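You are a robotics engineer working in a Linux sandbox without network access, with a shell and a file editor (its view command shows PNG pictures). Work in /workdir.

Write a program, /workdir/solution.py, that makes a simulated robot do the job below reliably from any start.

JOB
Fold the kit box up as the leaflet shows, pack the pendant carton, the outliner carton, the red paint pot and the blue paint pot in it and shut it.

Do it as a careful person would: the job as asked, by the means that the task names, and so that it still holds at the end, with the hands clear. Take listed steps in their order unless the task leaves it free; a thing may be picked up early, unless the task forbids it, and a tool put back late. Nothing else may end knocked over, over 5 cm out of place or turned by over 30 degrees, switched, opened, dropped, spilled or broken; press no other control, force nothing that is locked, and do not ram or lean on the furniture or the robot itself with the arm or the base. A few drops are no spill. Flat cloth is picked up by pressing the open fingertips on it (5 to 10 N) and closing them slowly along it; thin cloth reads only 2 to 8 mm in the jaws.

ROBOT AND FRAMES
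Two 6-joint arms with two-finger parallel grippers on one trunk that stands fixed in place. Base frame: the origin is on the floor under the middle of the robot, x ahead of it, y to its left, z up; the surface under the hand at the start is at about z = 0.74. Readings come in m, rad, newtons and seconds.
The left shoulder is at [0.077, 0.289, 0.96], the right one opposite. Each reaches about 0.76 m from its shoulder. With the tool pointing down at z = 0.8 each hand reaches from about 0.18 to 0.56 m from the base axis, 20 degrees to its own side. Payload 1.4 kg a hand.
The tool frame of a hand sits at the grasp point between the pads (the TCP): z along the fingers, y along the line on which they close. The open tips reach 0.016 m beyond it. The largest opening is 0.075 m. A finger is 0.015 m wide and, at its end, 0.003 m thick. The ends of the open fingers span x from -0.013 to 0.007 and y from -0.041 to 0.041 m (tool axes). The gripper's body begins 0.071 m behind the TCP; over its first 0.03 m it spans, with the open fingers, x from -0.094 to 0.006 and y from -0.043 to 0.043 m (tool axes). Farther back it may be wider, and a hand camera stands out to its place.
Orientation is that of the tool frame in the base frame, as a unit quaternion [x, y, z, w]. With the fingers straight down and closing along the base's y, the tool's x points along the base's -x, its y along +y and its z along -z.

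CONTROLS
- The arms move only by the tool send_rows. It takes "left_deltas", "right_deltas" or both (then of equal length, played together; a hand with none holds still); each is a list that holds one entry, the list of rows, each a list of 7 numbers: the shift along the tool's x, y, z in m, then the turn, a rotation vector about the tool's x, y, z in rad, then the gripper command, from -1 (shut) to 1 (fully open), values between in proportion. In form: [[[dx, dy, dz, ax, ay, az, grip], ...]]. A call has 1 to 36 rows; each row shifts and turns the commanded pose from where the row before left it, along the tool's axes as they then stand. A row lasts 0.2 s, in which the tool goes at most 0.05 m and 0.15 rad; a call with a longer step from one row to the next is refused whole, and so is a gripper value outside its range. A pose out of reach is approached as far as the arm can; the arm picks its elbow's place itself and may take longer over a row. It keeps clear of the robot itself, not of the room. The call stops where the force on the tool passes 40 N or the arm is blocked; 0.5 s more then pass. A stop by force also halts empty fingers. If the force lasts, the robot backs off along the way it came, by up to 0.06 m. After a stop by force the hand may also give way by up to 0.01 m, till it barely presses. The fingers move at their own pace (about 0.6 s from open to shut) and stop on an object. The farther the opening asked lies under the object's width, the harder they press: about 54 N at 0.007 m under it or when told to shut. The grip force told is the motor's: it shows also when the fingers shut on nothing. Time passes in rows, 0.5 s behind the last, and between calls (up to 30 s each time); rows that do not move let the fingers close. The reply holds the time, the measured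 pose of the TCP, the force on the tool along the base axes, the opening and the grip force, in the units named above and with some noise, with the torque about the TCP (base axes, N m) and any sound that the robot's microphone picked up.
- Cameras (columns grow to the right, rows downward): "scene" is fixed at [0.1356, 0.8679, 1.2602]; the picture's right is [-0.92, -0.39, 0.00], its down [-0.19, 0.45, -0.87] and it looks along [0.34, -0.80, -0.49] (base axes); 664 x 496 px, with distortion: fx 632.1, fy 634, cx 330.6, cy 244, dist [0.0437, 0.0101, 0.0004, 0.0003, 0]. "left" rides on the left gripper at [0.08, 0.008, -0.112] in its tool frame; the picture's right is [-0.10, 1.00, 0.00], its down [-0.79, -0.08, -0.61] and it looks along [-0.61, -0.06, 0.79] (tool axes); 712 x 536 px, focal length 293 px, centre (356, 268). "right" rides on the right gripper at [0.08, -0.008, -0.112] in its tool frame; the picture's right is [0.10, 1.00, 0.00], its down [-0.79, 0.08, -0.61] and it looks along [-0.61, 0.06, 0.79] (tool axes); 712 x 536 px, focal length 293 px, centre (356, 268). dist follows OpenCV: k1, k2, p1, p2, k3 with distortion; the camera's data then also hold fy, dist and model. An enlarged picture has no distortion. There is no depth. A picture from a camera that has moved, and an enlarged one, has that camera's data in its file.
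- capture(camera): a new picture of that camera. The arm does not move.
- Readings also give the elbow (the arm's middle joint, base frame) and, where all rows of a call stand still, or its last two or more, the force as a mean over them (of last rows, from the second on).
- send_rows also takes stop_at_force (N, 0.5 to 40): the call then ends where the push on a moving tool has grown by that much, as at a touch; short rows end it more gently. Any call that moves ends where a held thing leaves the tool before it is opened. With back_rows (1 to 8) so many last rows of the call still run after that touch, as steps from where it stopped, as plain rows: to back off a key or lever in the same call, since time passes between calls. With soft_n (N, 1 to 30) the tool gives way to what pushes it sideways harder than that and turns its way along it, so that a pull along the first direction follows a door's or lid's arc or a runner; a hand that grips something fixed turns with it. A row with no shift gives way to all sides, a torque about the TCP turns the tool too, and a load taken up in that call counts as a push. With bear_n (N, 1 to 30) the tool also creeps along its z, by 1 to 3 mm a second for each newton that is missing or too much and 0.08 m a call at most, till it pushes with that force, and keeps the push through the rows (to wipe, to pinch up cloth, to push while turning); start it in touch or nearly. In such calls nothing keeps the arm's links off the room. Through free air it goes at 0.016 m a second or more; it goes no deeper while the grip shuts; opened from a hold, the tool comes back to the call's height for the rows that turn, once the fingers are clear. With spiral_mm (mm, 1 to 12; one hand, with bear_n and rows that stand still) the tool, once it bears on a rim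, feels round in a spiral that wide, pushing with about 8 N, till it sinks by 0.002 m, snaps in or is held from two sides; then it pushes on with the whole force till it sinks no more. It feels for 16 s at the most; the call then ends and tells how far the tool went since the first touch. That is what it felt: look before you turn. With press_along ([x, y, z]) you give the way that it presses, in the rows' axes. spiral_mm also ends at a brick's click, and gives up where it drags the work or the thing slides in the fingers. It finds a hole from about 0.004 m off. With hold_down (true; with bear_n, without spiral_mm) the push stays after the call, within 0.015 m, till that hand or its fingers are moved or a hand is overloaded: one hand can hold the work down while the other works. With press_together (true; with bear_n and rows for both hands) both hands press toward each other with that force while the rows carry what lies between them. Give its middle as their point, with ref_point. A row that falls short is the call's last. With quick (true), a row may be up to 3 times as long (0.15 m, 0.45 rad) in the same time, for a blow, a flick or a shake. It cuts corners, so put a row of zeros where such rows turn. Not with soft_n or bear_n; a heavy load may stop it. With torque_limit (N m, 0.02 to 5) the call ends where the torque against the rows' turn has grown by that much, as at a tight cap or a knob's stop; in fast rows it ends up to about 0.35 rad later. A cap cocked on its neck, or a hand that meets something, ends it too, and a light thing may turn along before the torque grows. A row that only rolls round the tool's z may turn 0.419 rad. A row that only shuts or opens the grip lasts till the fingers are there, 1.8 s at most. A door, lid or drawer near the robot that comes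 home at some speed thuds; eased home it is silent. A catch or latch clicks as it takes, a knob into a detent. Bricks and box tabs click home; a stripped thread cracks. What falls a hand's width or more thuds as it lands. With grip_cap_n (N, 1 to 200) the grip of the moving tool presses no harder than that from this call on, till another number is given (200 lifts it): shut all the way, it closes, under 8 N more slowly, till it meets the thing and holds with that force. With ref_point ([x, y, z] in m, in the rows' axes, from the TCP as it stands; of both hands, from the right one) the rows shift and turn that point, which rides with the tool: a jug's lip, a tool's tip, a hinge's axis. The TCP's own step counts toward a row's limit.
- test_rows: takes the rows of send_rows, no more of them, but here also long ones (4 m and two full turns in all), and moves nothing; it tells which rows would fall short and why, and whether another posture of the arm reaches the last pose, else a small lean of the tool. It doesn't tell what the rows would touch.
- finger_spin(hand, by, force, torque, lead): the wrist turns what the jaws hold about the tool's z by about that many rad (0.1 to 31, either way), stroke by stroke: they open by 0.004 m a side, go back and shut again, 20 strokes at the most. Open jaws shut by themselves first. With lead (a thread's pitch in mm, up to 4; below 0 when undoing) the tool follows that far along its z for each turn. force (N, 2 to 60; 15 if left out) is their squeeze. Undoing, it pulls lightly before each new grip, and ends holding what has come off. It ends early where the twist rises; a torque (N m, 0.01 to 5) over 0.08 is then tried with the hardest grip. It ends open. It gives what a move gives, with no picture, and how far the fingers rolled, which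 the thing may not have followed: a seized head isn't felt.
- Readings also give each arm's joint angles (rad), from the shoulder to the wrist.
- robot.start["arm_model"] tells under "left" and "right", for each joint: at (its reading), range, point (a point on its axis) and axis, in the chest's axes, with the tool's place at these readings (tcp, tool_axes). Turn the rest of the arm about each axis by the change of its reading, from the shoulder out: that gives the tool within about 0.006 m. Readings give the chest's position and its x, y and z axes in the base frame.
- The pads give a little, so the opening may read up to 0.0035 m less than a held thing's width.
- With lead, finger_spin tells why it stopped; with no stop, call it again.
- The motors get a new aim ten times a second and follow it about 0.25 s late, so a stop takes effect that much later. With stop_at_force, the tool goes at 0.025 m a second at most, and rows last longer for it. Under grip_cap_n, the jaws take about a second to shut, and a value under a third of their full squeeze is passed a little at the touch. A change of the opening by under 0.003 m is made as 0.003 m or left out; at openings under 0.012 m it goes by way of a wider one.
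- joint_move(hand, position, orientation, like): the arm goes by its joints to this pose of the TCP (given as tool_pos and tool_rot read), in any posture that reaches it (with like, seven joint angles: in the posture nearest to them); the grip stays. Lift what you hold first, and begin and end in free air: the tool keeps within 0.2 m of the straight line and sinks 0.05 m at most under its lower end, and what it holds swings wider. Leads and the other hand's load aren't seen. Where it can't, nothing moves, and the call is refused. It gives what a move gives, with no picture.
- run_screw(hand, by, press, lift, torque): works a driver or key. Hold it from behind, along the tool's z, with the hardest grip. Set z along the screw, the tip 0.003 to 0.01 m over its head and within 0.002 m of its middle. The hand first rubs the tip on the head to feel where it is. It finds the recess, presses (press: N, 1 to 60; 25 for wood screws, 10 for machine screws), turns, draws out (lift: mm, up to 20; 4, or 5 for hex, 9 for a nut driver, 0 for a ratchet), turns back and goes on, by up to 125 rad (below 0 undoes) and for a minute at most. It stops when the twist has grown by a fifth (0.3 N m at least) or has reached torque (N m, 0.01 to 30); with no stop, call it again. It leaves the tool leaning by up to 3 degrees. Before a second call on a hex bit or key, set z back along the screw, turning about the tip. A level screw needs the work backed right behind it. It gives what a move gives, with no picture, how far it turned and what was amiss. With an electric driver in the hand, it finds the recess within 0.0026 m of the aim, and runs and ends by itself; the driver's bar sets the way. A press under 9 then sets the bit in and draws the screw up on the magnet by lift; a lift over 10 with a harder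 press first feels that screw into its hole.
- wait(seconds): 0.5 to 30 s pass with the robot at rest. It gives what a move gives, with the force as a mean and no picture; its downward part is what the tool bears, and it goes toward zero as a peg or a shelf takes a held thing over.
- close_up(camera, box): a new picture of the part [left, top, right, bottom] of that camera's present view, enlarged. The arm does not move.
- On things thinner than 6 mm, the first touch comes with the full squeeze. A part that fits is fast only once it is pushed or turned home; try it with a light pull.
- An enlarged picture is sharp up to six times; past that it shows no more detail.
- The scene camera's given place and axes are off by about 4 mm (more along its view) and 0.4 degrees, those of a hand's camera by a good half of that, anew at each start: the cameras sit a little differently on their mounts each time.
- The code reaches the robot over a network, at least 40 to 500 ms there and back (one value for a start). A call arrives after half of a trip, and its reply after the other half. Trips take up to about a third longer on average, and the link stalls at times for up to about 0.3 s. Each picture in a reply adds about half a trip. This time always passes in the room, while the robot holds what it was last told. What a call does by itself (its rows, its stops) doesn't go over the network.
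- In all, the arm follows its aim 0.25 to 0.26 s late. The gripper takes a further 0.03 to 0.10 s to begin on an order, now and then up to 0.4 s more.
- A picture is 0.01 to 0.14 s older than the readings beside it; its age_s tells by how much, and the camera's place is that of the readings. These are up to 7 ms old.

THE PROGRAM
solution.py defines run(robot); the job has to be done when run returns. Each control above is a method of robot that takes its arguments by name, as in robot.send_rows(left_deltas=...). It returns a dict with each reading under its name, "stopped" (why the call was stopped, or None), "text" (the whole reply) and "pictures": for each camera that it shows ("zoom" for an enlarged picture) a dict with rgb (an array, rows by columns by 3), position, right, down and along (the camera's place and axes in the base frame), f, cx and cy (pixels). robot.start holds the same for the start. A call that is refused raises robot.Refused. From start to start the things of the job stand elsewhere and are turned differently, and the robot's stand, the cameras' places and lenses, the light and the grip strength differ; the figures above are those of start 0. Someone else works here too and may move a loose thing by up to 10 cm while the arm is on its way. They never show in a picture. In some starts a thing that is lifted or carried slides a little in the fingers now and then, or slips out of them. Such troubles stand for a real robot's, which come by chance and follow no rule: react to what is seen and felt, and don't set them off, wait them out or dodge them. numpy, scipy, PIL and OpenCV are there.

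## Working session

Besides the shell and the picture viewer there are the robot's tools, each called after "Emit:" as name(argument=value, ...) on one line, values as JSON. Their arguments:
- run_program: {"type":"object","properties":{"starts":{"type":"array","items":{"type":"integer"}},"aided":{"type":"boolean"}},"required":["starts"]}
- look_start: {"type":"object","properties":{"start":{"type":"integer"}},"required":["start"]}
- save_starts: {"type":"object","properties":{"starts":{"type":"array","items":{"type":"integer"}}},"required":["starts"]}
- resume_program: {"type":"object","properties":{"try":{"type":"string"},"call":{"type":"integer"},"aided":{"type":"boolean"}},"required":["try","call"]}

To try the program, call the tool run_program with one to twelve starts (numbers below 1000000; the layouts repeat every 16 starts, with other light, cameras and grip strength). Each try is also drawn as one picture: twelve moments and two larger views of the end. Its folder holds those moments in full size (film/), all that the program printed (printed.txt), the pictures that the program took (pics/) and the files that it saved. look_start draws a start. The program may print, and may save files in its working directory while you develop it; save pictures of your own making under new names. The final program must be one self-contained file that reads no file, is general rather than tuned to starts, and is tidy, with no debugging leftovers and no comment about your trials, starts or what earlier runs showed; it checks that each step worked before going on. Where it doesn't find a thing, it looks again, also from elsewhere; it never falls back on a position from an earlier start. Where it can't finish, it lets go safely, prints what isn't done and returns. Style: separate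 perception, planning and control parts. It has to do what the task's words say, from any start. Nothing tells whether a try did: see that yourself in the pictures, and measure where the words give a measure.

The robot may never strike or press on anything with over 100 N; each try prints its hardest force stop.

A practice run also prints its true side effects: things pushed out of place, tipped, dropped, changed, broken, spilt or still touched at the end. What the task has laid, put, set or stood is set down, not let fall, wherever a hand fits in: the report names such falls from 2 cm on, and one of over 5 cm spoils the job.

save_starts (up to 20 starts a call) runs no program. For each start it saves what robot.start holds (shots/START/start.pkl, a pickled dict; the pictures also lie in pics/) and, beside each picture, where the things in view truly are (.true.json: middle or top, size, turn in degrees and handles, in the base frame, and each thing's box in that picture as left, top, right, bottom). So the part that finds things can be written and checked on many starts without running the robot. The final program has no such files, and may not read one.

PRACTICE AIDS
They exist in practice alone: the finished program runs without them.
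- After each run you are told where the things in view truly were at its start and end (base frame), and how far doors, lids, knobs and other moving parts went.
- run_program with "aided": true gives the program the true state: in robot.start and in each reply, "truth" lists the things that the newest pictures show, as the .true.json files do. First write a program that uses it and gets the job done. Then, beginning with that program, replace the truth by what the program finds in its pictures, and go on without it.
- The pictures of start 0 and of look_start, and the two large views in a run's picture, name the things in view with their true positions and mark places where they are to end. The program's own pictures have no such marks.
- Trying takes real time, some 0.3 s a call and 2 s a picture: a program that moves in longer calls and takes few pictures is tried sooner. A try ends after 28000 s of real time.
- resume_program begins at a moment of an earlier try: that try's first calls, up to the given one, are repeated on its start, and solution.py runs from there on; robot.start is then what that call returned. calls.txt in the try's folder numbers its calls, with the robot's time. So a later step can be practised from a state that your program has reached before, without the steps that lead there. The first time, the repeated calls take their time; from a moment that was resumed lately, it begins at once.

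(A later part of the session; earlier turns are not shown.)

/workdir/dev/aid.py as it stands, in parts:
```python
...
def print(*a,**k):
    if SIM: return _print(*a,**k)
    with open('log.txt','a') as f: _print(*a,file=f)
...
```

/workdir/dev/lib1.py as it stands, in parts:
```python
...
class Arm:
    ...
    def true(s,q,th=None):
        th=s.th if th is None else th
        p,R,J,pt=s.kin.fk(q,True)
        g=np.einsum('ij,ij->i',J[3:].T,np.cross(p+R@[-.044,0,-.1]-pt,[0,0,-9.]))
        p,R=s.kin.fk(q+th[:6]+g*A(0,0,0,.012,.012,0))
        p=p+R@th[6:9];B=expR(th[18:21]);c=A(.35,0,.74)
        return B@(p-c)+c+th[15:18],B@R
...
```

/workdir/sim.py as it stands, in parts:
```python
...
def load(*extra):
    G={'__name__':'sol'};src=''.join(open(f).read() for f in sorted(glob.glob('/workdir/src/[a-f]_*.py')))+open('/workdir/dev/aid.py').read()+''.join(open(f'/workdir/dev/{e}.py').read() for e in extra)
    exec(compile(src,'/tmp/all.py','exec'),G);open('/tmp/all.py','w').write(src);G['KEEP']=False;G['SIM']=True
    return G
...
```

```bash
cd /workdir; for s in 4 12; do echo "#### $s"; grep -v "^    \[" runs/054_start$s/log.txt | grep -v "^    [-0-9]" | cut -c1-160; done
```

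```text
#### 4
table [ 190 -425] 0 pen[488   0] out[ 416 -105] red[ 299 -138] blu[ 539 -156]
== lifting the side+ (call 32, t 63, real 39)
  lever left [ 56 -50] -1 12 36 0.89
  box [316 159] -5 [1 1] s+=39/38 | - - 96 98 94 95 99 97 99[1] 99 98 98 96 96
== folding the side+ (call 87, t 214, real 122)
  lever left [ 50 -25] -1 20 36 1.07
  box [315 159] -5 [1 1] s+=80/79 | 97[0] 94 99
== lifting the side- (call 113, t 286, real 161)
  carry pend right 0.91 [488   0] (40 -18,-15) -> [ 390 -300  740] (40 -18,-15)
    seen (array([2, 4]), np.int64(2)) w68.2 true [2 3 0] 0
    seen None w51.9 true [1 2 4] 1
    seen (array([0, 1]), np.int64(0)) w59.8 true [1 0 0] 0
  carry outl right 0.97 [ 416 -105] (-80 -0,-0) -> [ 270 -280  740] (-80 -0,-0)
    seen (array([2, 2]), np.int64(0)) w44.9 true [6 1 0] 0
    seen (array([-5,  1]), np.int64(-2)) w27.3 true [-2  1  0] 0
    seen (array([-1, -2]), np.int64(2)) w36.3 true [ 2 -2  0] 0
  carry red  right 0.97 [ 299 -138] (0 -0,-0) -> [ 330 -240  740] (0 -0,-0)
    seen (array([2, 2]), np.int64(0)) w55.2 true [ 2 -1  0] 0
    seen None w37.8 true [-1 -1  0] 1
    seen (array([3, 1]), np.int64(0)) w46.9 true [ 3 -1  0] 0
  slide left 0.90 [82  0 32] by [  57 -112]
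  box [372  41] 0 [1 1]  | 97[1] 98 98
  lever left [-56  50] 1 -4 30 0.90
  box [373  42] -1 [1 3] s-=79/79 | 97[0] 94 98 99 95 95 97
== folding the side- (call 243, t 576, real 329)
== lifting the inner (call 243, t 576, real 329)
  lever right [ -12 -130] 1 12 36 1.00
  box [373  42] -1 [0 2] inner=49/48 | 98[2] 95 97 94 100 97
== folding the back ear+ (call 297, t 718, real 405)
  push left 0.60 (45 10,-0) (75 -0,-0) hold [ -35 -108] (0 -0,-18)
  box [372  44] -1 [-1  5] be+=91/89 | 98[1] 99[1] 95 97
== folding the back ear- (call 327, t 780, real 441)
  push left 0.82 (90 -10,20) (75 -0,-0) hold [  0 -40] (30 -0,-18)
  box [373  41] -1 [0 2] be+=94/89 be-=95/94 | 96[1] 96[4] 98 98
== folding the front ear+ (call 357, t 844, real 482)
  push right 0.73 (-30 -0,-10) (-60 -0,-0) hold [  0 108] (30 -0,-0)
  box [372  41] -1 [-1  2] fe+=85/85 | 86[1] 100[1] 98 95
== folding the front ear- (call 394, t 926, real 532)
  push right 0.71 (105 -10,-10) (75 -0,-30) hold [  0 108] (30 -0,18)
  box [374  47] -2 [-1 -1] fe-=89/86 | 95[1] 99[3] 94 97
== raising the front wall (call 428, t 1010, real 582)
  push right 0.48 (-9 -29,-25) (0 -28,7) hold [30 25] (-90 17,34)
  box [375  52] -1 [-1  4] front=38/(-0) inner=49/48 | 92[1] 97[2] 99 93
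== latching the front wall (call 456, t 1070, real 615)
  push right 0.75 (-5 -22,-18) (-5 -22,-18) hold [  0 108] (60 -0,-0)
    cap 8 w19.4 S6 pin [-37 -73  28] [ 0 -1 -7] oth [  3.  106.3   5.5] -26 [  0   0 -26] [ -2  -1 -23] lag 59 box [ 1 -4] front=90 top=34 inner=124 s-=87
  box [376  52] -2 [0 4] front=52/52 top=0/15 inner=49/72 | 96[1] 96[2] 96 89
  push right 0.94 (-6 -23,-18) (-6 -23,-18) hold [  0 108] (30 -0,-0)
    cap 8 w3.1 S6 pin [-43 -77  19] [-2 -1 -4] oth [  1.4 105.4   6. ] -26 [  0   0 -27] [  3   0 -21] lag 44 box [ 0 -4] front=14 top=19 inner=136 s-=79
    press (60 5,5)
    cap 8 w3.1 S6 pin [-45 -77  18] [-2 -1 -1] oth [ 44.6 -51.3   9.4] -22 [ -1   1 -12] [ 1  0 -9] lag 45 box [-2 -3] front=15 top=19 inner=132 s+=67 s-=80
    cap 8 w3.3 S8 pin [-45 -76  18] [-3 -3 -1] oth [ 43.9 -50.9   8.3] -28 [ -1   2 -18] [  4   0 -15] lag 69 box [-3 -3] front=14 top=19 inner=132 s+=67 s-=80
    cap 30 w2.4 S33 pin [-45 -76  18] [-3 -2 -3] oth [ 44.  -51.    8.8] -28 [ -1   2 -18] [  3   0 -16] lag 69 box [-3 -3] front=15 top=19 inner=130 s+=67 s-=8
    cap 6 w3.3 S7 pin [-46 -77  17] [-2 -3 -1] oth [ 44.2 -51.1   9. ] -28 [ -1   2 -19] [  3   0 -16] lag 70 box [-3 -3] front=26 top=15 inner=85 s+=67 s-=79
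    cap 30 w2.6 S33 pin [-46 -77  18] [-3 -3 -1] oth [ 43.6 -50.8   9.2] -32 [ -2   2 -23] [  0   3 -21] lag 86 box [-3 -3] front=26 top=15 inner=85 s+=67 s-=79
    cap 6 w3.3 S5 pin [-46 -76  18] [-4 -3  0] oth [ 44.  -51.    9.2] -32 [ -2   2 -23] [  1   1 -19] lag 86 box [-3 -3] front=26 top=14 inner=84 s+=67 s-=79
  box [368  35] 0 [0 2] front=22/26 top=38/12 inner=62/72 | 87[2] 91[2] 52 90 94
  push right 0.57 (-4 -22,-19) (-3 -22,-16) hold [ 0 65] (-30 -0,-0)
    cap 8 w52.6 S8 pin [-37 -56  50] [  5   6 -20] oth [ 2.9 65.4  4.7] -26 [  0   0 -24] [ -2   2 -23] lag 51 box [ 1 -2] front=89 top=2 inner=101 s+=92 s-=80
  box [368  38] 0 [-1  5] front=47/50 top=31/3 inner=53/84 | 96[0] 91[2] 98 93
  slide left 1.00 [-82  45  32] by [-4 66]
  box [371 120] 14 [0 2] inner=58/84 | 90[1] 96 93
  push right 0.94 (10 -17,-23) (10 -17,-23) hold [  0 108] (90 -0,-0)
    cap 8 w51.0 S8 pin [-42 -59  45] [  1   0 -14] oth [ -1.9 108.9   4.3] -26 [  0   1 -24] [  0   0 -22] lag 55 box [ 0 -2] front=89 top=3 inner=105 s-=92
  box [371 122] 14 [0 4] front=50/52 top=23/6 inner=66/85 | 93[1] 94[3] 93 96
  push right 0.94 (10 -17,-23) (10 -17,-23) hold [  0 108] (90 -0,-0)
    cap 8 w48.0 S6 pin [-39 -60  45] [  6   4 -12] oth [ -3.7 106.5   4.1] -26 [  0   1 -24] [ -2  -1 -22] lag 53 box [-1 -4] front=91 top=1 inner=108 s-=92
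  box [371 123] 14 [0 5] front=49/52 top=16/4 inner=70/85 | 94[1] 96[0] 95 97
  push right 0.94 (10 -17,-23) (10 -17,-23) hold [  0 108] (90 -0,-0)
    cap 8 w46.2 S8 pin [-40 -62  46] [  8   6 -14] oth [  0.2 106.2   5.2] -26 [  0   0 -27] [ -1  -1 -20] lag 49 box [ 0 -5] front=91 top=3 inner=106 s-=92
  box [371 124] 14 [-1  6] front=50/52 top=14/5 inner=71/85 fe+=83/89 | 93[2] 95[2] 95 95
  push right 0.94 (10 -17,-24) (10 -17,-24) hold [  0 108] (60 -0,-0)
    cap 8 w46.6 S5 pin [-39 -62  46] [  6   6 -14] oth [  1.3 106.2   5.7] -26 [  0   0 -26] [  0  -2 -20] lag 37 box [ 0 -6] front=90 top=2 inner=108 s-=81
  box [371 124] 14 [-1  6] front=50/53 top=14/5 inner=72/85 fe+=82/89 be-=99/94 | 93[2] 96[2] 95 96
TROUBLE latching the front wall did not work
end call 784 t 1581
#### 12
table [ 235 -425] 0 pen[ 374 -258] out[ 569 -240] red[ 356 -174] blu[ 284 -201]
== lifting the side+ (call 32, t 71, real 41)
  lever right [ 56 -50] 1 12 42 1.09
  box [382 140] -35 [0 0] s+=39/39 | - - 95 86 95 93 96 92 97[0] 100 97 97 97 98
== folding the side+ (call 88, t 230, real 130)
  lever right [ 50 -50] 1 10 42 1.07
STOP 104 stopped in row 3 (right hand): the held thing left the tool; the commanded pose is now the
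  box [380 142] -35 [-1  1] s+=80/80 | 98[0] 96 93
== lifting the side- (call 113, t 289, real 168)
  lever left [-56   0] -1 0 30 1.00
  box [394 136] -35 [-2  2] s-=73/73 | 97[1] 99 98 98 98 95 97
== folding the side- (call 183, t 473, real 276)
== lifting the inner (call 183, t 473, real 276)
  carry red  right 0.97 [ 356 -174] (0 -0,-0) -> [ 310 -320  740] (0 -0,-0)
    seen (array([ 2, -2]), np.int64(0)) w55.4 true [ 2 -1  0] 0
    seen None w37.8 true [ 0  2 -1] 0
    seen (array([ 0, -3]), np.int64(0)) w46.8 true [ 1 -1  0] 0
  slide left 1.00 [-85   0  31] by [ -37 -145]
  box [378  36] 0 [1 1]  | 96[5] 98 96
  lever right [ -12 -130] 1 12 42 1.10
  box [379  34] 0 [2 1] inner=55/55 | 98[1] 99 97 99 97 98
== folding the back ear+ (call 260, t 666, real 382)
  push left 0.69 (45 10,-0) (75 -0,-0) hold [   0 -108] (-30 -0,-0)
  box [376  37] 0 [-1  4] be+=109/89 | 98[1] 99[2] 89 88
== folding the back ear- (call 291, t 744, real 424)
  push left 0.84 (90 -10,20) (75 -0,-0) hold [  0 -40] (30 -0,-18)
  box [377  33] 0 [0 1] be+=112/89 be-=91/92 | 96[3] 90[4] 96 86
== folding the front ear+ (call 320, t 813, real 465)
  push right 0.66 (-45 -0,-0) (-60 -0,-0) hold [  0 108] (30 -0,-0)
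  box [375  34] 0 [-2  2] be+=111/89 fe+=85/85 | 90[2] 100[2] 86 97
== folding the front ear- (call 356, t 900, real 520)
  push right 0.61 (105 -10,-10) (0 -0,-0) hold [  0 108] (30 -0,-0)
  box [376  35] 0 [-1  2] be+=106/89 fe-=93/93 | 90[2] 95[3] 95 92
== raising the front wall (call 390, t 991, real 571)
  push right 0.51 (-2 -10,-30) (1 -10,7) hold [ 0 55] (60 -0,18)
  box [380  32] 0 [1 1] front=38/39 inner=54/53 | 95[0] 93[2] 97 97
== latching the front wall (call 421, t 1070, real 617)
  slide left 1.00 [-85   0  31] by [-5 73]
  box [374 121] 14 [-1  2]  | 88[1] 95 96
  push right 0.94 (10 -17,-23) (10 -17,-23) hold [  0 108] (60 -0,-0)
    cap 8 w42.3 S6 pin [-41 -63  50] [  5   3 -16] oth [ -2.2 109.    5. ] -26 [  0   0 -26] [ -1   0 -23] lag 47 box [ 1 -2] front=91 top=9 inner=98 s-=91
  box [376 122] 14 [1 3] front=51/52 | 92[1] 92[2] 92 95
  push right 0.94 (10 -17,-23) (10 -17,-23) hold [  0 108] (60 -0,-0)
    cap 8 w33.0 S5 pin [-41 -65  56] [  9   8 -19] oth [ -2.2 106.5   5.6] -26 [  0   0 -27] [  2  -3 -21] lag 38 box [-2 -1] front=92 top=10 inner=91 s-=84
  box [375 121] 14 [0 2] front=53/54 | 93[2] 91[1] 98 97
  push right 0.94 (10 -17,-23) (10 -17,-23) hold [  0 108] (60 -0,-0)
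    cap 8 w30.8 S9 pin [-44 -66  57] [  6   4 -19] oth [ -0.7 106.6   5.5] -26 [  0   0 -27] [  0  -3 -21] lag 41 box [ 1 -2] front=92 top=8 inner=91 s-=83
  box [375 122] 14 [-1  2] front=54/54 | 92[1] 92[2] 98 95
  push right 0.94 (11 -16,-24) (11 -16,-24) hold [  0 108] (30 -0,-0)
    cap 8 w31.4 S7 pin [-42 -66  56] [  6   5 -19] oth [ -0.7 106.1   5. ] -26 [  0   0 -28] [  3  -1 -21] lag 32 box [ 0 -2] front=92 top=7 inner=93 s-=84
  box [376 122] 15 [0 2] front=54/54 | 90[2] 95[1] 98 94
  push right 0.94 (11 -16,-24) (11 -16,-24) hold [  0 108] (30 -0,-0)
    cap 8 w33.0 S7 pin [-40 -66  56] [  5   3 -19] oth [  0.4 105.4   4.6] -26 [  0   0 -27] [  2  -2 -20] lag 32 box [ 1 -2] front=92 top=5 inner=95 s-=83
  box [376 122] 15 [-1  2] front=54/54 | 90[1] 97[1] 98 96
  push right 0.94 (11 -16,-24) (11 -16,-24) hold [  0 108] (60 -0,-0)
    cap 8 w31.4 S7 pin [-42 -67  55] [  7   5 -20] oth [  0.7 106.7   5.6] -26 [  0   0 -27] [  1  -1 -21] lag 39 box [ 0 -2] front=92 top=8 inner=93 s-=84
  box [377 123] 15 [0 2] front=54/54 | 91[1] 94[2] 98 96
  push right 0.94 (11 -16,-24) (11 -16,-24) hold [  0 108] (30 -0,-0)
    cap 8 w32.2 S7 pin [-43 -66  56] [  6   3 -17] oth [ -0.1 104.1   4.9] -26 [  0   0 -27] [  2  -3 -22] lag 33 box [ 1 -2] front=92 top=9 inner=90 s-=83
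  box [377 121] 15 [-1  0] front=56/54 fe+=78/85 | 91[2] 97[2] 89 89
TROUBLE latching the front wall did not work
end call 746 t 1603
```

```bash
cd /workdir; for s in 12 4 2; do echo "#### $s"; awk '/== latching/{f=1} f{print} /^  box/{if(f&&n++>=1) exit}' runs/054_start$s/log.txt | cut -c1-150; done;  echo "### 9"; awk '/== raising the lid/{f=1} f{print} /^  box/{if(f) exit}' runs/054_start9/log.txt | cut -c1-170
```

```text
#### 12
== latching the front wall (call 421, t 1070, real 617)
  slide left 1.00 [-85   0  31] by [-5 73]
  box [374 121] 14 [-1  2]  | 88[1] 95 96
  push right 0.94 (10 -17,-23) (10 -17,-23) hold [  0 108] (60 -0,-0)
    [ -46 -146   75] e [-2  0  0] F [0 0 0] sl [2 1] [ 1 -2] front=38 inner=53 s+=79 be+=89 be-=92 fe-=93
    [ -46 -113   84] e [0 1 0] F [0 0 0] sl [2 1] [ 1 -2] front=49 inner=62 be+=89 fe+=85 be-=92 fe-=93
    [-46 -85  89] e [ 0 -1 -2] F [0 1 0] sl [2 1] [ 1 -2] front=65 top=3 inner=66 be+=89 fe+=85 s-=73 be-=92 fe-=93
    [-46 -62  87] e [-1 -3 -2] F [ 0  1 -1] sl [2 1] [ 1 -2] front=71 top=5 inner=76 be+=89 fe+=85 s-=73 be-=92 fe-=93
    [-46 -51  82] e [-2 -4 -3] F [ 0  1 -1] sl [2 1] [ 1 -2] front=74 top=6 inner=82 be+=89 fe+=85 s-=73 be-=92 fe-=93
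    [-46 -46  73] e [-1 -2  0] F [ 0  1 -2] sl [2 1] [ 1 -2] front=79 top=7 inner=86 be+=89 fe+=87 s-=74 be-=92 fe-=99
    [-46 -44  62] e [-1  7  3] F [ 0 -1 -2] sl [2 1] [ 1 -2] front=89 top=7 inner=85 be+=89 fe+=90 s-=77 be-=92 fe-=116
    [-46 -46  50] e [-2 10 12] F [ 2  0 -8] sl [2 1] [ 1 -2] front=91 top=7 inner=85 be+=89 fe+=93 s-=78 be-=92 fe-=119
    [-46 -54  38] e [ 0 15 23] F [  5   1 -16] sl [2 2] [ 1 -2] front=91 top=9 inner=85 be+=89 fe+=93 s-=79 be-=92 fe-=120
    [-46 -65  31] e [ 1 21 28] F [  7   0 -21] sl [2 2] [ 1 -2] front=91 top=11 inner=84 be+=89 fe+=94 s-=81 be-=92 fe-=121
    [-46 -78  15] e [-1 17 39] F [  8   1 -19] sl [2 2] [ 1 -2] front=91 top=13 inner=83 be+=89 fe+=95 s-=82 be-=92 fe-=122
    cap 8 w42.3 S6 pin [-41 -63  50] [  5   3 -16] oth [ -2.2 109.    5. ] -26 [  0   0 -26] [ -1   0 -23] lag 47 box [ 1 -2] front=91 top=9 inner=98 
  box [376 122] 14 [1 3] front=51/52 | 92[1] 92[2] 92 95
#### 4
== latching the front wall (call 456, t 1070, real 615)
  push right 0.75 (-5 -22,-18) (-5 -22,-18) hold [  0 108] (60 -0,-0)
    [ -46 -149   73] e [ 0 -1  0] F [ 1  1 -2] sl [2 0] [ 1 -4] front=38 inner=48 s+=79 be+=88 s-=79 be-=94 fe-=86
    [ -46 -116   83] e [-1  1  0] F [0 1 0] sl [3 0] [ 1 -4] front=51 inner=51 s+=79 be+=88 fe+=85 be-=94 fe-=86
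    [-46 -86  90] e [-1  0 -1] F [0 0 1] sl [3 0] [ 1 -4] front=66 top=3 inner=58 s+=79 be+=88 fe+=85 be-=94 fe-=86
    [-46 -63  88] e [-1 -3 -3] F [-1  0  1] sl [3 0] [ 1 -4] front=78 top=4 inner=61 be+=88 fe+=87 s-=79 be-=94 fe-=87
    [-46 -52  83] e [-1 -3 -4] F [0 0 1] sl [3 0] [ 1 -4] front=85 top=5 inner=66 be+=88 fe+=88 s-=79 be-=94 fe-=88
    [-46 -46  73] e [-1  0  0] F [0 0 0] sl [3 0] [ 1 -4] front=89 top=7 inner=73 be+=88 fe+=89 s-=79 be-=94 fe-=89
    [-46 -44  62] e [-1 -2 -2] F [ 0  0 -1] sl [3 0] [ 1 -4] front=90 top=9 inner=88 be+=88 fe+=90 s-=79 be-=94 fe-=90
    [-46 -46  50] e [1 5 7] F [ 1  1 -7] sl [3 0] [ 1 -4] front=91 top=9 inner=92 be+=88 fe+=91 s-=79 be-=94 fe-=91
    [-46 -54  38] e [ 4 14 15] F [  2   0 -10] sl [ 3 -1] [ 1 -4] front=91 top=10 inner=97 be+=88 fe+=91 s-=80 be-=94 fe-=91
    [-46 -65  31] e [ 5 22 17] F [  3  -2 -13] sl [ 3 -1] [ 1 -4] front=91 top=11 inner=102 be+=88 fe+=91 s-=81 be-=94 fe-=91
    [-46 -78  15] e [ 4 15 26] F [  4   2 -15] sl [ 3 -1] [ 1 -4] front=90 top=13 inner=109 be+=88 fe+=91 s-=82 be-=94 fe-=91
    cap 8 w19.4 S6 pin [-37 -73  28] [ 0 -1 -7] oth [  3.  106.3   5.5] -26 [  0   0 -26] [ -2  -1 -23] lag 59 box [ 1 -4] front=90 top=34 inner=124 s
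  box [376  52] -2 [0 4] front=52/52 top=0/15 inner=49/72 | 96[1] 96[2] 96 89
  push right 0.94 (-6 -23,-18) (-6 -23,-18) hold [  0 108] (30 -0,-0)
    [ -46 -129   87] e [ 1 -2  0] F [0 1 0] sl [ 0 -2] [ 0 -4] front=52 top=15 inner=72 s+=79 be+=88 s-=79 be-=94 fe-=86
    [-46 -95  89] e [-4  3  0] F [ 0 -1  2] sl [ 0 -2] [ 0 -4] front=52 top=15 inner=72 s+=79 be+=88 fe+=85 be-=94 fe-=86
    [-46 -86  90] e [0 2 0] F [ 0 -1  1] sl [ 0 -2] [ 0 -4] front=52 top=15 inner=72 s+=79 be+=88 fe+=85 be-=94 fe-=86
    [-46 -63  88] e [-1  0 -2] F [ 0 -1  1] sl [ 0 -2] [ 0 -4] front=52 top=15 inner=72 be+=88 fe+=85 s-=79 be-=94 fe-=86
    [-46 -51  83] e [-5 -5 -6] F [ 0 -1  2] sl [ 0 -2] [ 0 -4] front=52 top=15 inner=72 be+=88 fe+=85 s-=79 be-=94 fe-=86
    [-46 -46  73] e [ -3 -12  -5] F [ 0  2 -2] sl [ 0 -2] [ 0 -4] front=42 top=19 inner=93 be+=88 fe+=85 s-=79 be-=94 fe-=86
    [-46 -44  62] e [ -3 -26 -14] F [ 0  4 -2] sl [ 0 -2] [ 0 -4] front=22 top=22 inner=101 be+=88 fe+=77 s-=79 be-=94 fe-=86
    [-46 -46  50] e [ -5 -17 -10] F [ 0  5 -2] sl [ 0 -2] [ 0 -4] front=14 top=25 inner=123 be+=88 fe+=83 s-=80 be-=94 fe-=83
    [-46 -54  38] e [ 0 16  5] F [ 0  1 -1] sl [ 0 -2] [ 0 -4] front=26 top=25 inner=133 be+=88 fe+=91 s-=79 be-=94 fe-=91
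    [-46 -65  31] e [ 2 16  3] F [ 0 -1  0] sl [ 0 -2] [ 0 -4] front=20 top=25 inner=135 be+=88 fe+=87 s-=79 be-=94 fe-=87
    [-46 -78  15] e [3 9 5] F [ 0  0 -1] sl [ 0 -2] [ 0 -4] front=25 top=25 inner=147 be+=88 fe+=87 s-=79 be-=94 fe-=87
    cap 8 w3.1 S6 pin [-43 -77  19] [-2 -1 -4] oth [  1.4 105.4   6. ] -26 [  0   0 -27] [  3   0 -21] lag 44 box [ 0 -4] front=14 top=19 inner=136 s-
    press (60 5,5)
    cap 8 w3.1 S6 pin [-45 -77  18] [-2 -1 -1] oth [ 44.6 -51.3   9.4] -22 [ -1   1 -12] [ 1  0 -9] lag 45 box [-2 -3] front=15 top=19 inner=132 s+=67
    cap 8 w3.3 S8 pin [-45 -76  18] [-3 -3 -1] oth [ 43.9 -50.9   8.3] -28 [ -1   2 -18] [  4   0 -15] lag 69 box [-3 -3] front=14 top=19 inner=132 s+
    cap 30 w2.4 S33 pin [-45 -76  18] [-3 -2 -3] oth [ 44.  -51.    8.8] -28 [ -1   2 -18] [  3   0 -16] lag 69 box [-3 -3] front=15 top=19 inner=130 
    cap 6 w3.3 S7 pin [-46 -77  17] [-2 -3 -1] oth [ 44.2 -51.1   9. ] -28 [ -1   2 -19] [  3   0 -16] lag 70 box [-3 -3] front=26 top=15 inner=85 s+=
    cap 30 w2.6 S33 pin [-46 -77  18] [-3 -3 -1] oth [ 43.6 -50.8   9.2] -32 [ -2   2 -23] [  0   3 -21] lag 86 box [-3 -3] front=26 top=15 inner=85 s
    cap 6 w3.3 S5 pin [-46 -76  18] [-4 -3  0] oth [ 44.  -51.    9.2] -32 [ -2   2 -23] [  1   1 -19] lag 86 box [-3 -3] front=26 top=14 inner=84 s+=
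  box [368  35] 0 [0 2] front=22/26 top=38/12 inner=62/72 | 87[2] 91[2] 52 90 94
#### 2
== latching the front wall (call 454, t 1157, real 636)
  push right 0.94 (8 -18,-23) (8 -18,-23) hold [  0 108] (30 -0,-0)
    [ -46 -148   75] e [-1 -1  1] F [ 1  1 -2] sl [-1 -1] [-7 -2] front=41 inner=44 s+=83 be+=86 s-=82 be-=89 fe-=94
    [ -46 -115   84] e [-3  1 -1] F [ 1  1 -2] sl [-1 -1] [-7 -2] front=53 inner=49 s+=83 be+=86 fe+=89 s-=82 be-=89 fe-=94
    [-46 -87  91] e [-4  0 -1] F [ 1  1 -1] sl [-1 -1] [-7 -2] front=70 inner=50 s+=83 be+=86 fe+=89 s-=82 be-=89 fe-=94
    [-46 -64  89] e [-3 -2 -3] F [ 1  1 -1] sl [-1 -1] [-7 -2] front=83 top=4 inner=53 s+=83 be+=86 fe+=89 s-=82 be-=89 fe-=94
    [-46 -52  84] e [-3 -2 -3] F [ 1  2 -2] sl [-1  0] [-7 -2] front=90 top=4 inner=56 s+=83 be+=86 fe+=90 s-=82 be-=89 fe-=94
    [-46 -46  73] e [-3 -4 -2] F [ 2  3 -4] sl [-1  0] [-7 -2] front=91 top=8 inner=69 s+=83 be+=86 fe+=94 s-=82 be-=89 fe-=94
    [-46 -44  62] e [-3 -4 -2] F [ 2  2 -4] sl [-1  0] [-7 -2] front=91 top=12 inner=88 s+=83 be+=86 fe+=95 s-=82 be-=89 fe-=94
    [-46 -46  50] e [0 3 2] F [ 2  1 -6] sl [-1 -1] [-7 -2] front=91 top=11 inner=100 s+=83 be+=86 fe+=94 s-=82 be-=89 fe-=94
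    [-46 -54  38] e [2 9 5] F [ 3  0 -8] sl [-1 -1] [-7 -2] front=90 top=11 inner=112 s+=83 be+=86 fe+=91 s-=83 be-=89 fe-=91
    [-46 -65  31] e [ 2 16  9] F [ 3 -2 -9] sl [-1 -1] [-7 -2] front=90 top=15 inner=115 s+=84 be+=86 fe+=90 s-=84 be-=89 fe-=90
    [-46 -78  15] e [ 2  9 17] F [  5   1 -12] sl [-1 -1] [-7 -2] front=90 top=21 inner=117 s+=85 be+=86 fe+=90 s-=85 be-=89 fe-=90
    cap 8 w10.3 S8 pin [-41 -78  23] [ 1  1 -5] oth [  0.4 104.5   3.7] -26 [  0   0 -26] [ -1   0 -21] lag 49 box [-7 -1] front=90 top=55 inner=121 s
    press (70 5,-5)
    cap 8 w9.2 S7 pin [-42 -77  22] [ 0  0 -4] oth [ 57.8 -73.6  58.3] -22 [  0   1 -21] [  1   0 -19] lag 88 box [-6  0] front=90 top=64 inner=116 s+
SOUND 502 click, click
    cap 8 w9.5 S8 pin [-42 -77  20] [ 2  1 -4] oth [ 56.8 -72.2  55.2] -28 [  0   1 -28] [  4  -2 -24] lag 110 box [-6  0] front=90 top=80 inner=100 s
  box [372  41] 12 [6 2] front=89/90 | 96[2] 92[1] 87 95 92
== lifting the wing+ (call 512, t 1246, real 694)
  lever left [ 45 215] -1 12 30 0.74
    -0/0 i20: 74/0/26 74/0/21 53/0/20 35/0/19
    13/0 i23: 73/0/17 52/0/21 37/0/22 25/0/22
  box [374  41] 11 [6 2] w+=0/0 | 98[1] 97 97 88 88
### 9
== raising the lid (call 1144, t 2474, real 1379)
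  push left 0.86 (3 -20,19) (-4 -20,-19) hold [-25 -10] (0 -0,-0)
    [  0 297  23] e [-2  0  1] F [ 1  0 -1] sl [0 1] [0 3] front=90 top=77 inner=102 flap=69 s+=89 fe+=90 s-=89 be-=92 fe-=90
    [  0 297  23] e [-1 -2  1] F [0 0 0] sl [0 1] [0 3] front=90 top=77 inner=102 flap=69 s+=89 fe+=90 s-=89 be-=92 fe-=90
    [  0 296  32] e [ 0 -2 -1] F [0 1 0] sl [0 0] [0 3] front=90 top=77 inner=102 flap=70 s+=89 fe+=90 s-=89 be-=92 fe-=90
    [  0 280  86] e [ 0 -1 -1] F [-1  1  3] sl [0 0] [0 3] front=90 top=77 inner=102 lid=8 flap=70 s+=89 fe+=90 s-=89 be-=92 fe-=90
    [  0 254 132] e [ 0 -2  1] F [0 1 2] sl [0 0] [0 3] front=90 top=77 inner=102 lid=12 flap=68 s+=89 fe+=90 s-=89 be-=92 fe-=90
    [  0 220 171] e [ 0 -2  0] F [0 1 2] sl [0 1] [0 3] front=90 top=77 inner=102 lid=12 flap=61 s+=89 fe+=90 s-=89 be-=92 fe-=90
    [  0 180 202] e [-1 -1 -1] F [0 0 2] sl [0 1] [0 3] front=90 top=77 inner=102 lid=11 flap=48 s+=89 fe+=90 s-=89 be-=92 fe-=90
    [  0 134 222] e [-1  1 -2] F [1 0 1] sl [0 1] [0 3] front=90 top=77 inner=102 back=66 flap=36 s+=89 fe+=90 s-=89 be-=92 fe-=90
    [  0 187 197] e [1 0 0] F [1 1 1] sl [0 1] [0 3] front=90 top=77 inner=102 lid=5 flap=52 s+=89 fe+=90 s-=89 be-=92 fe-=90
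    [  0 233 157] e [ 1 -1  1] F [ 1  1 -1] sl [0 1] [0 3] front=90 top=77 inner=102 flap=69 s+=89 fe+=90 s-=89 be-=92 fe-=90
    [  0 233 157] e [1 0 0] F [0 0 0] sl [0 1] [0 3] front=90 top=77 inner=102 flap=68 s+=89 be+=89 fe+=90 s-=89 be-=92 fe-=90
    [  0 219 196] e [-2 -1  0] F [0 0 0] sl [0 1] [0 3] front=90 top=77 inner=102 flap=68 s+=89 be+=89 fe+=90 s-=89 be-=92 fe-=90
  box [381  10] -1 [ 1 -4] back=26/28 lid=2/-0 be-=98/92 | 95[1] 81[1] 96 93
```

```bash
cd /workdir; python3 - <<'E'
import json,glob
f=sorted(glob.glob('shots/0/pics/*.true.json'))[0]
for t in json.load(open(f))[:12] if isinstance(json.load(open(f)),list) else json.load(open(f)).items(): print(str(t)[:330])
E
```

```text
('time_s', 0.0)
('things', [{'name': 'kit box', 'centre': [0.39, 0.134, 0.741], 'size': [0.153, 0.163, 0.003], 'yaw': -17.0, 'tilt': 0, 'foot_top_z': [0.74, 0.743], 'box': [304, 118, 476, 270]}, {'name': 'pendant carton', 'centre': [0.564, -0.222, 0.75], 'size': [0.052, 0.052, 0.02], 'yaw': -150.0, 'tilt': 0, 'foot_top_z': [0.74, 0.76], 'box': 
```

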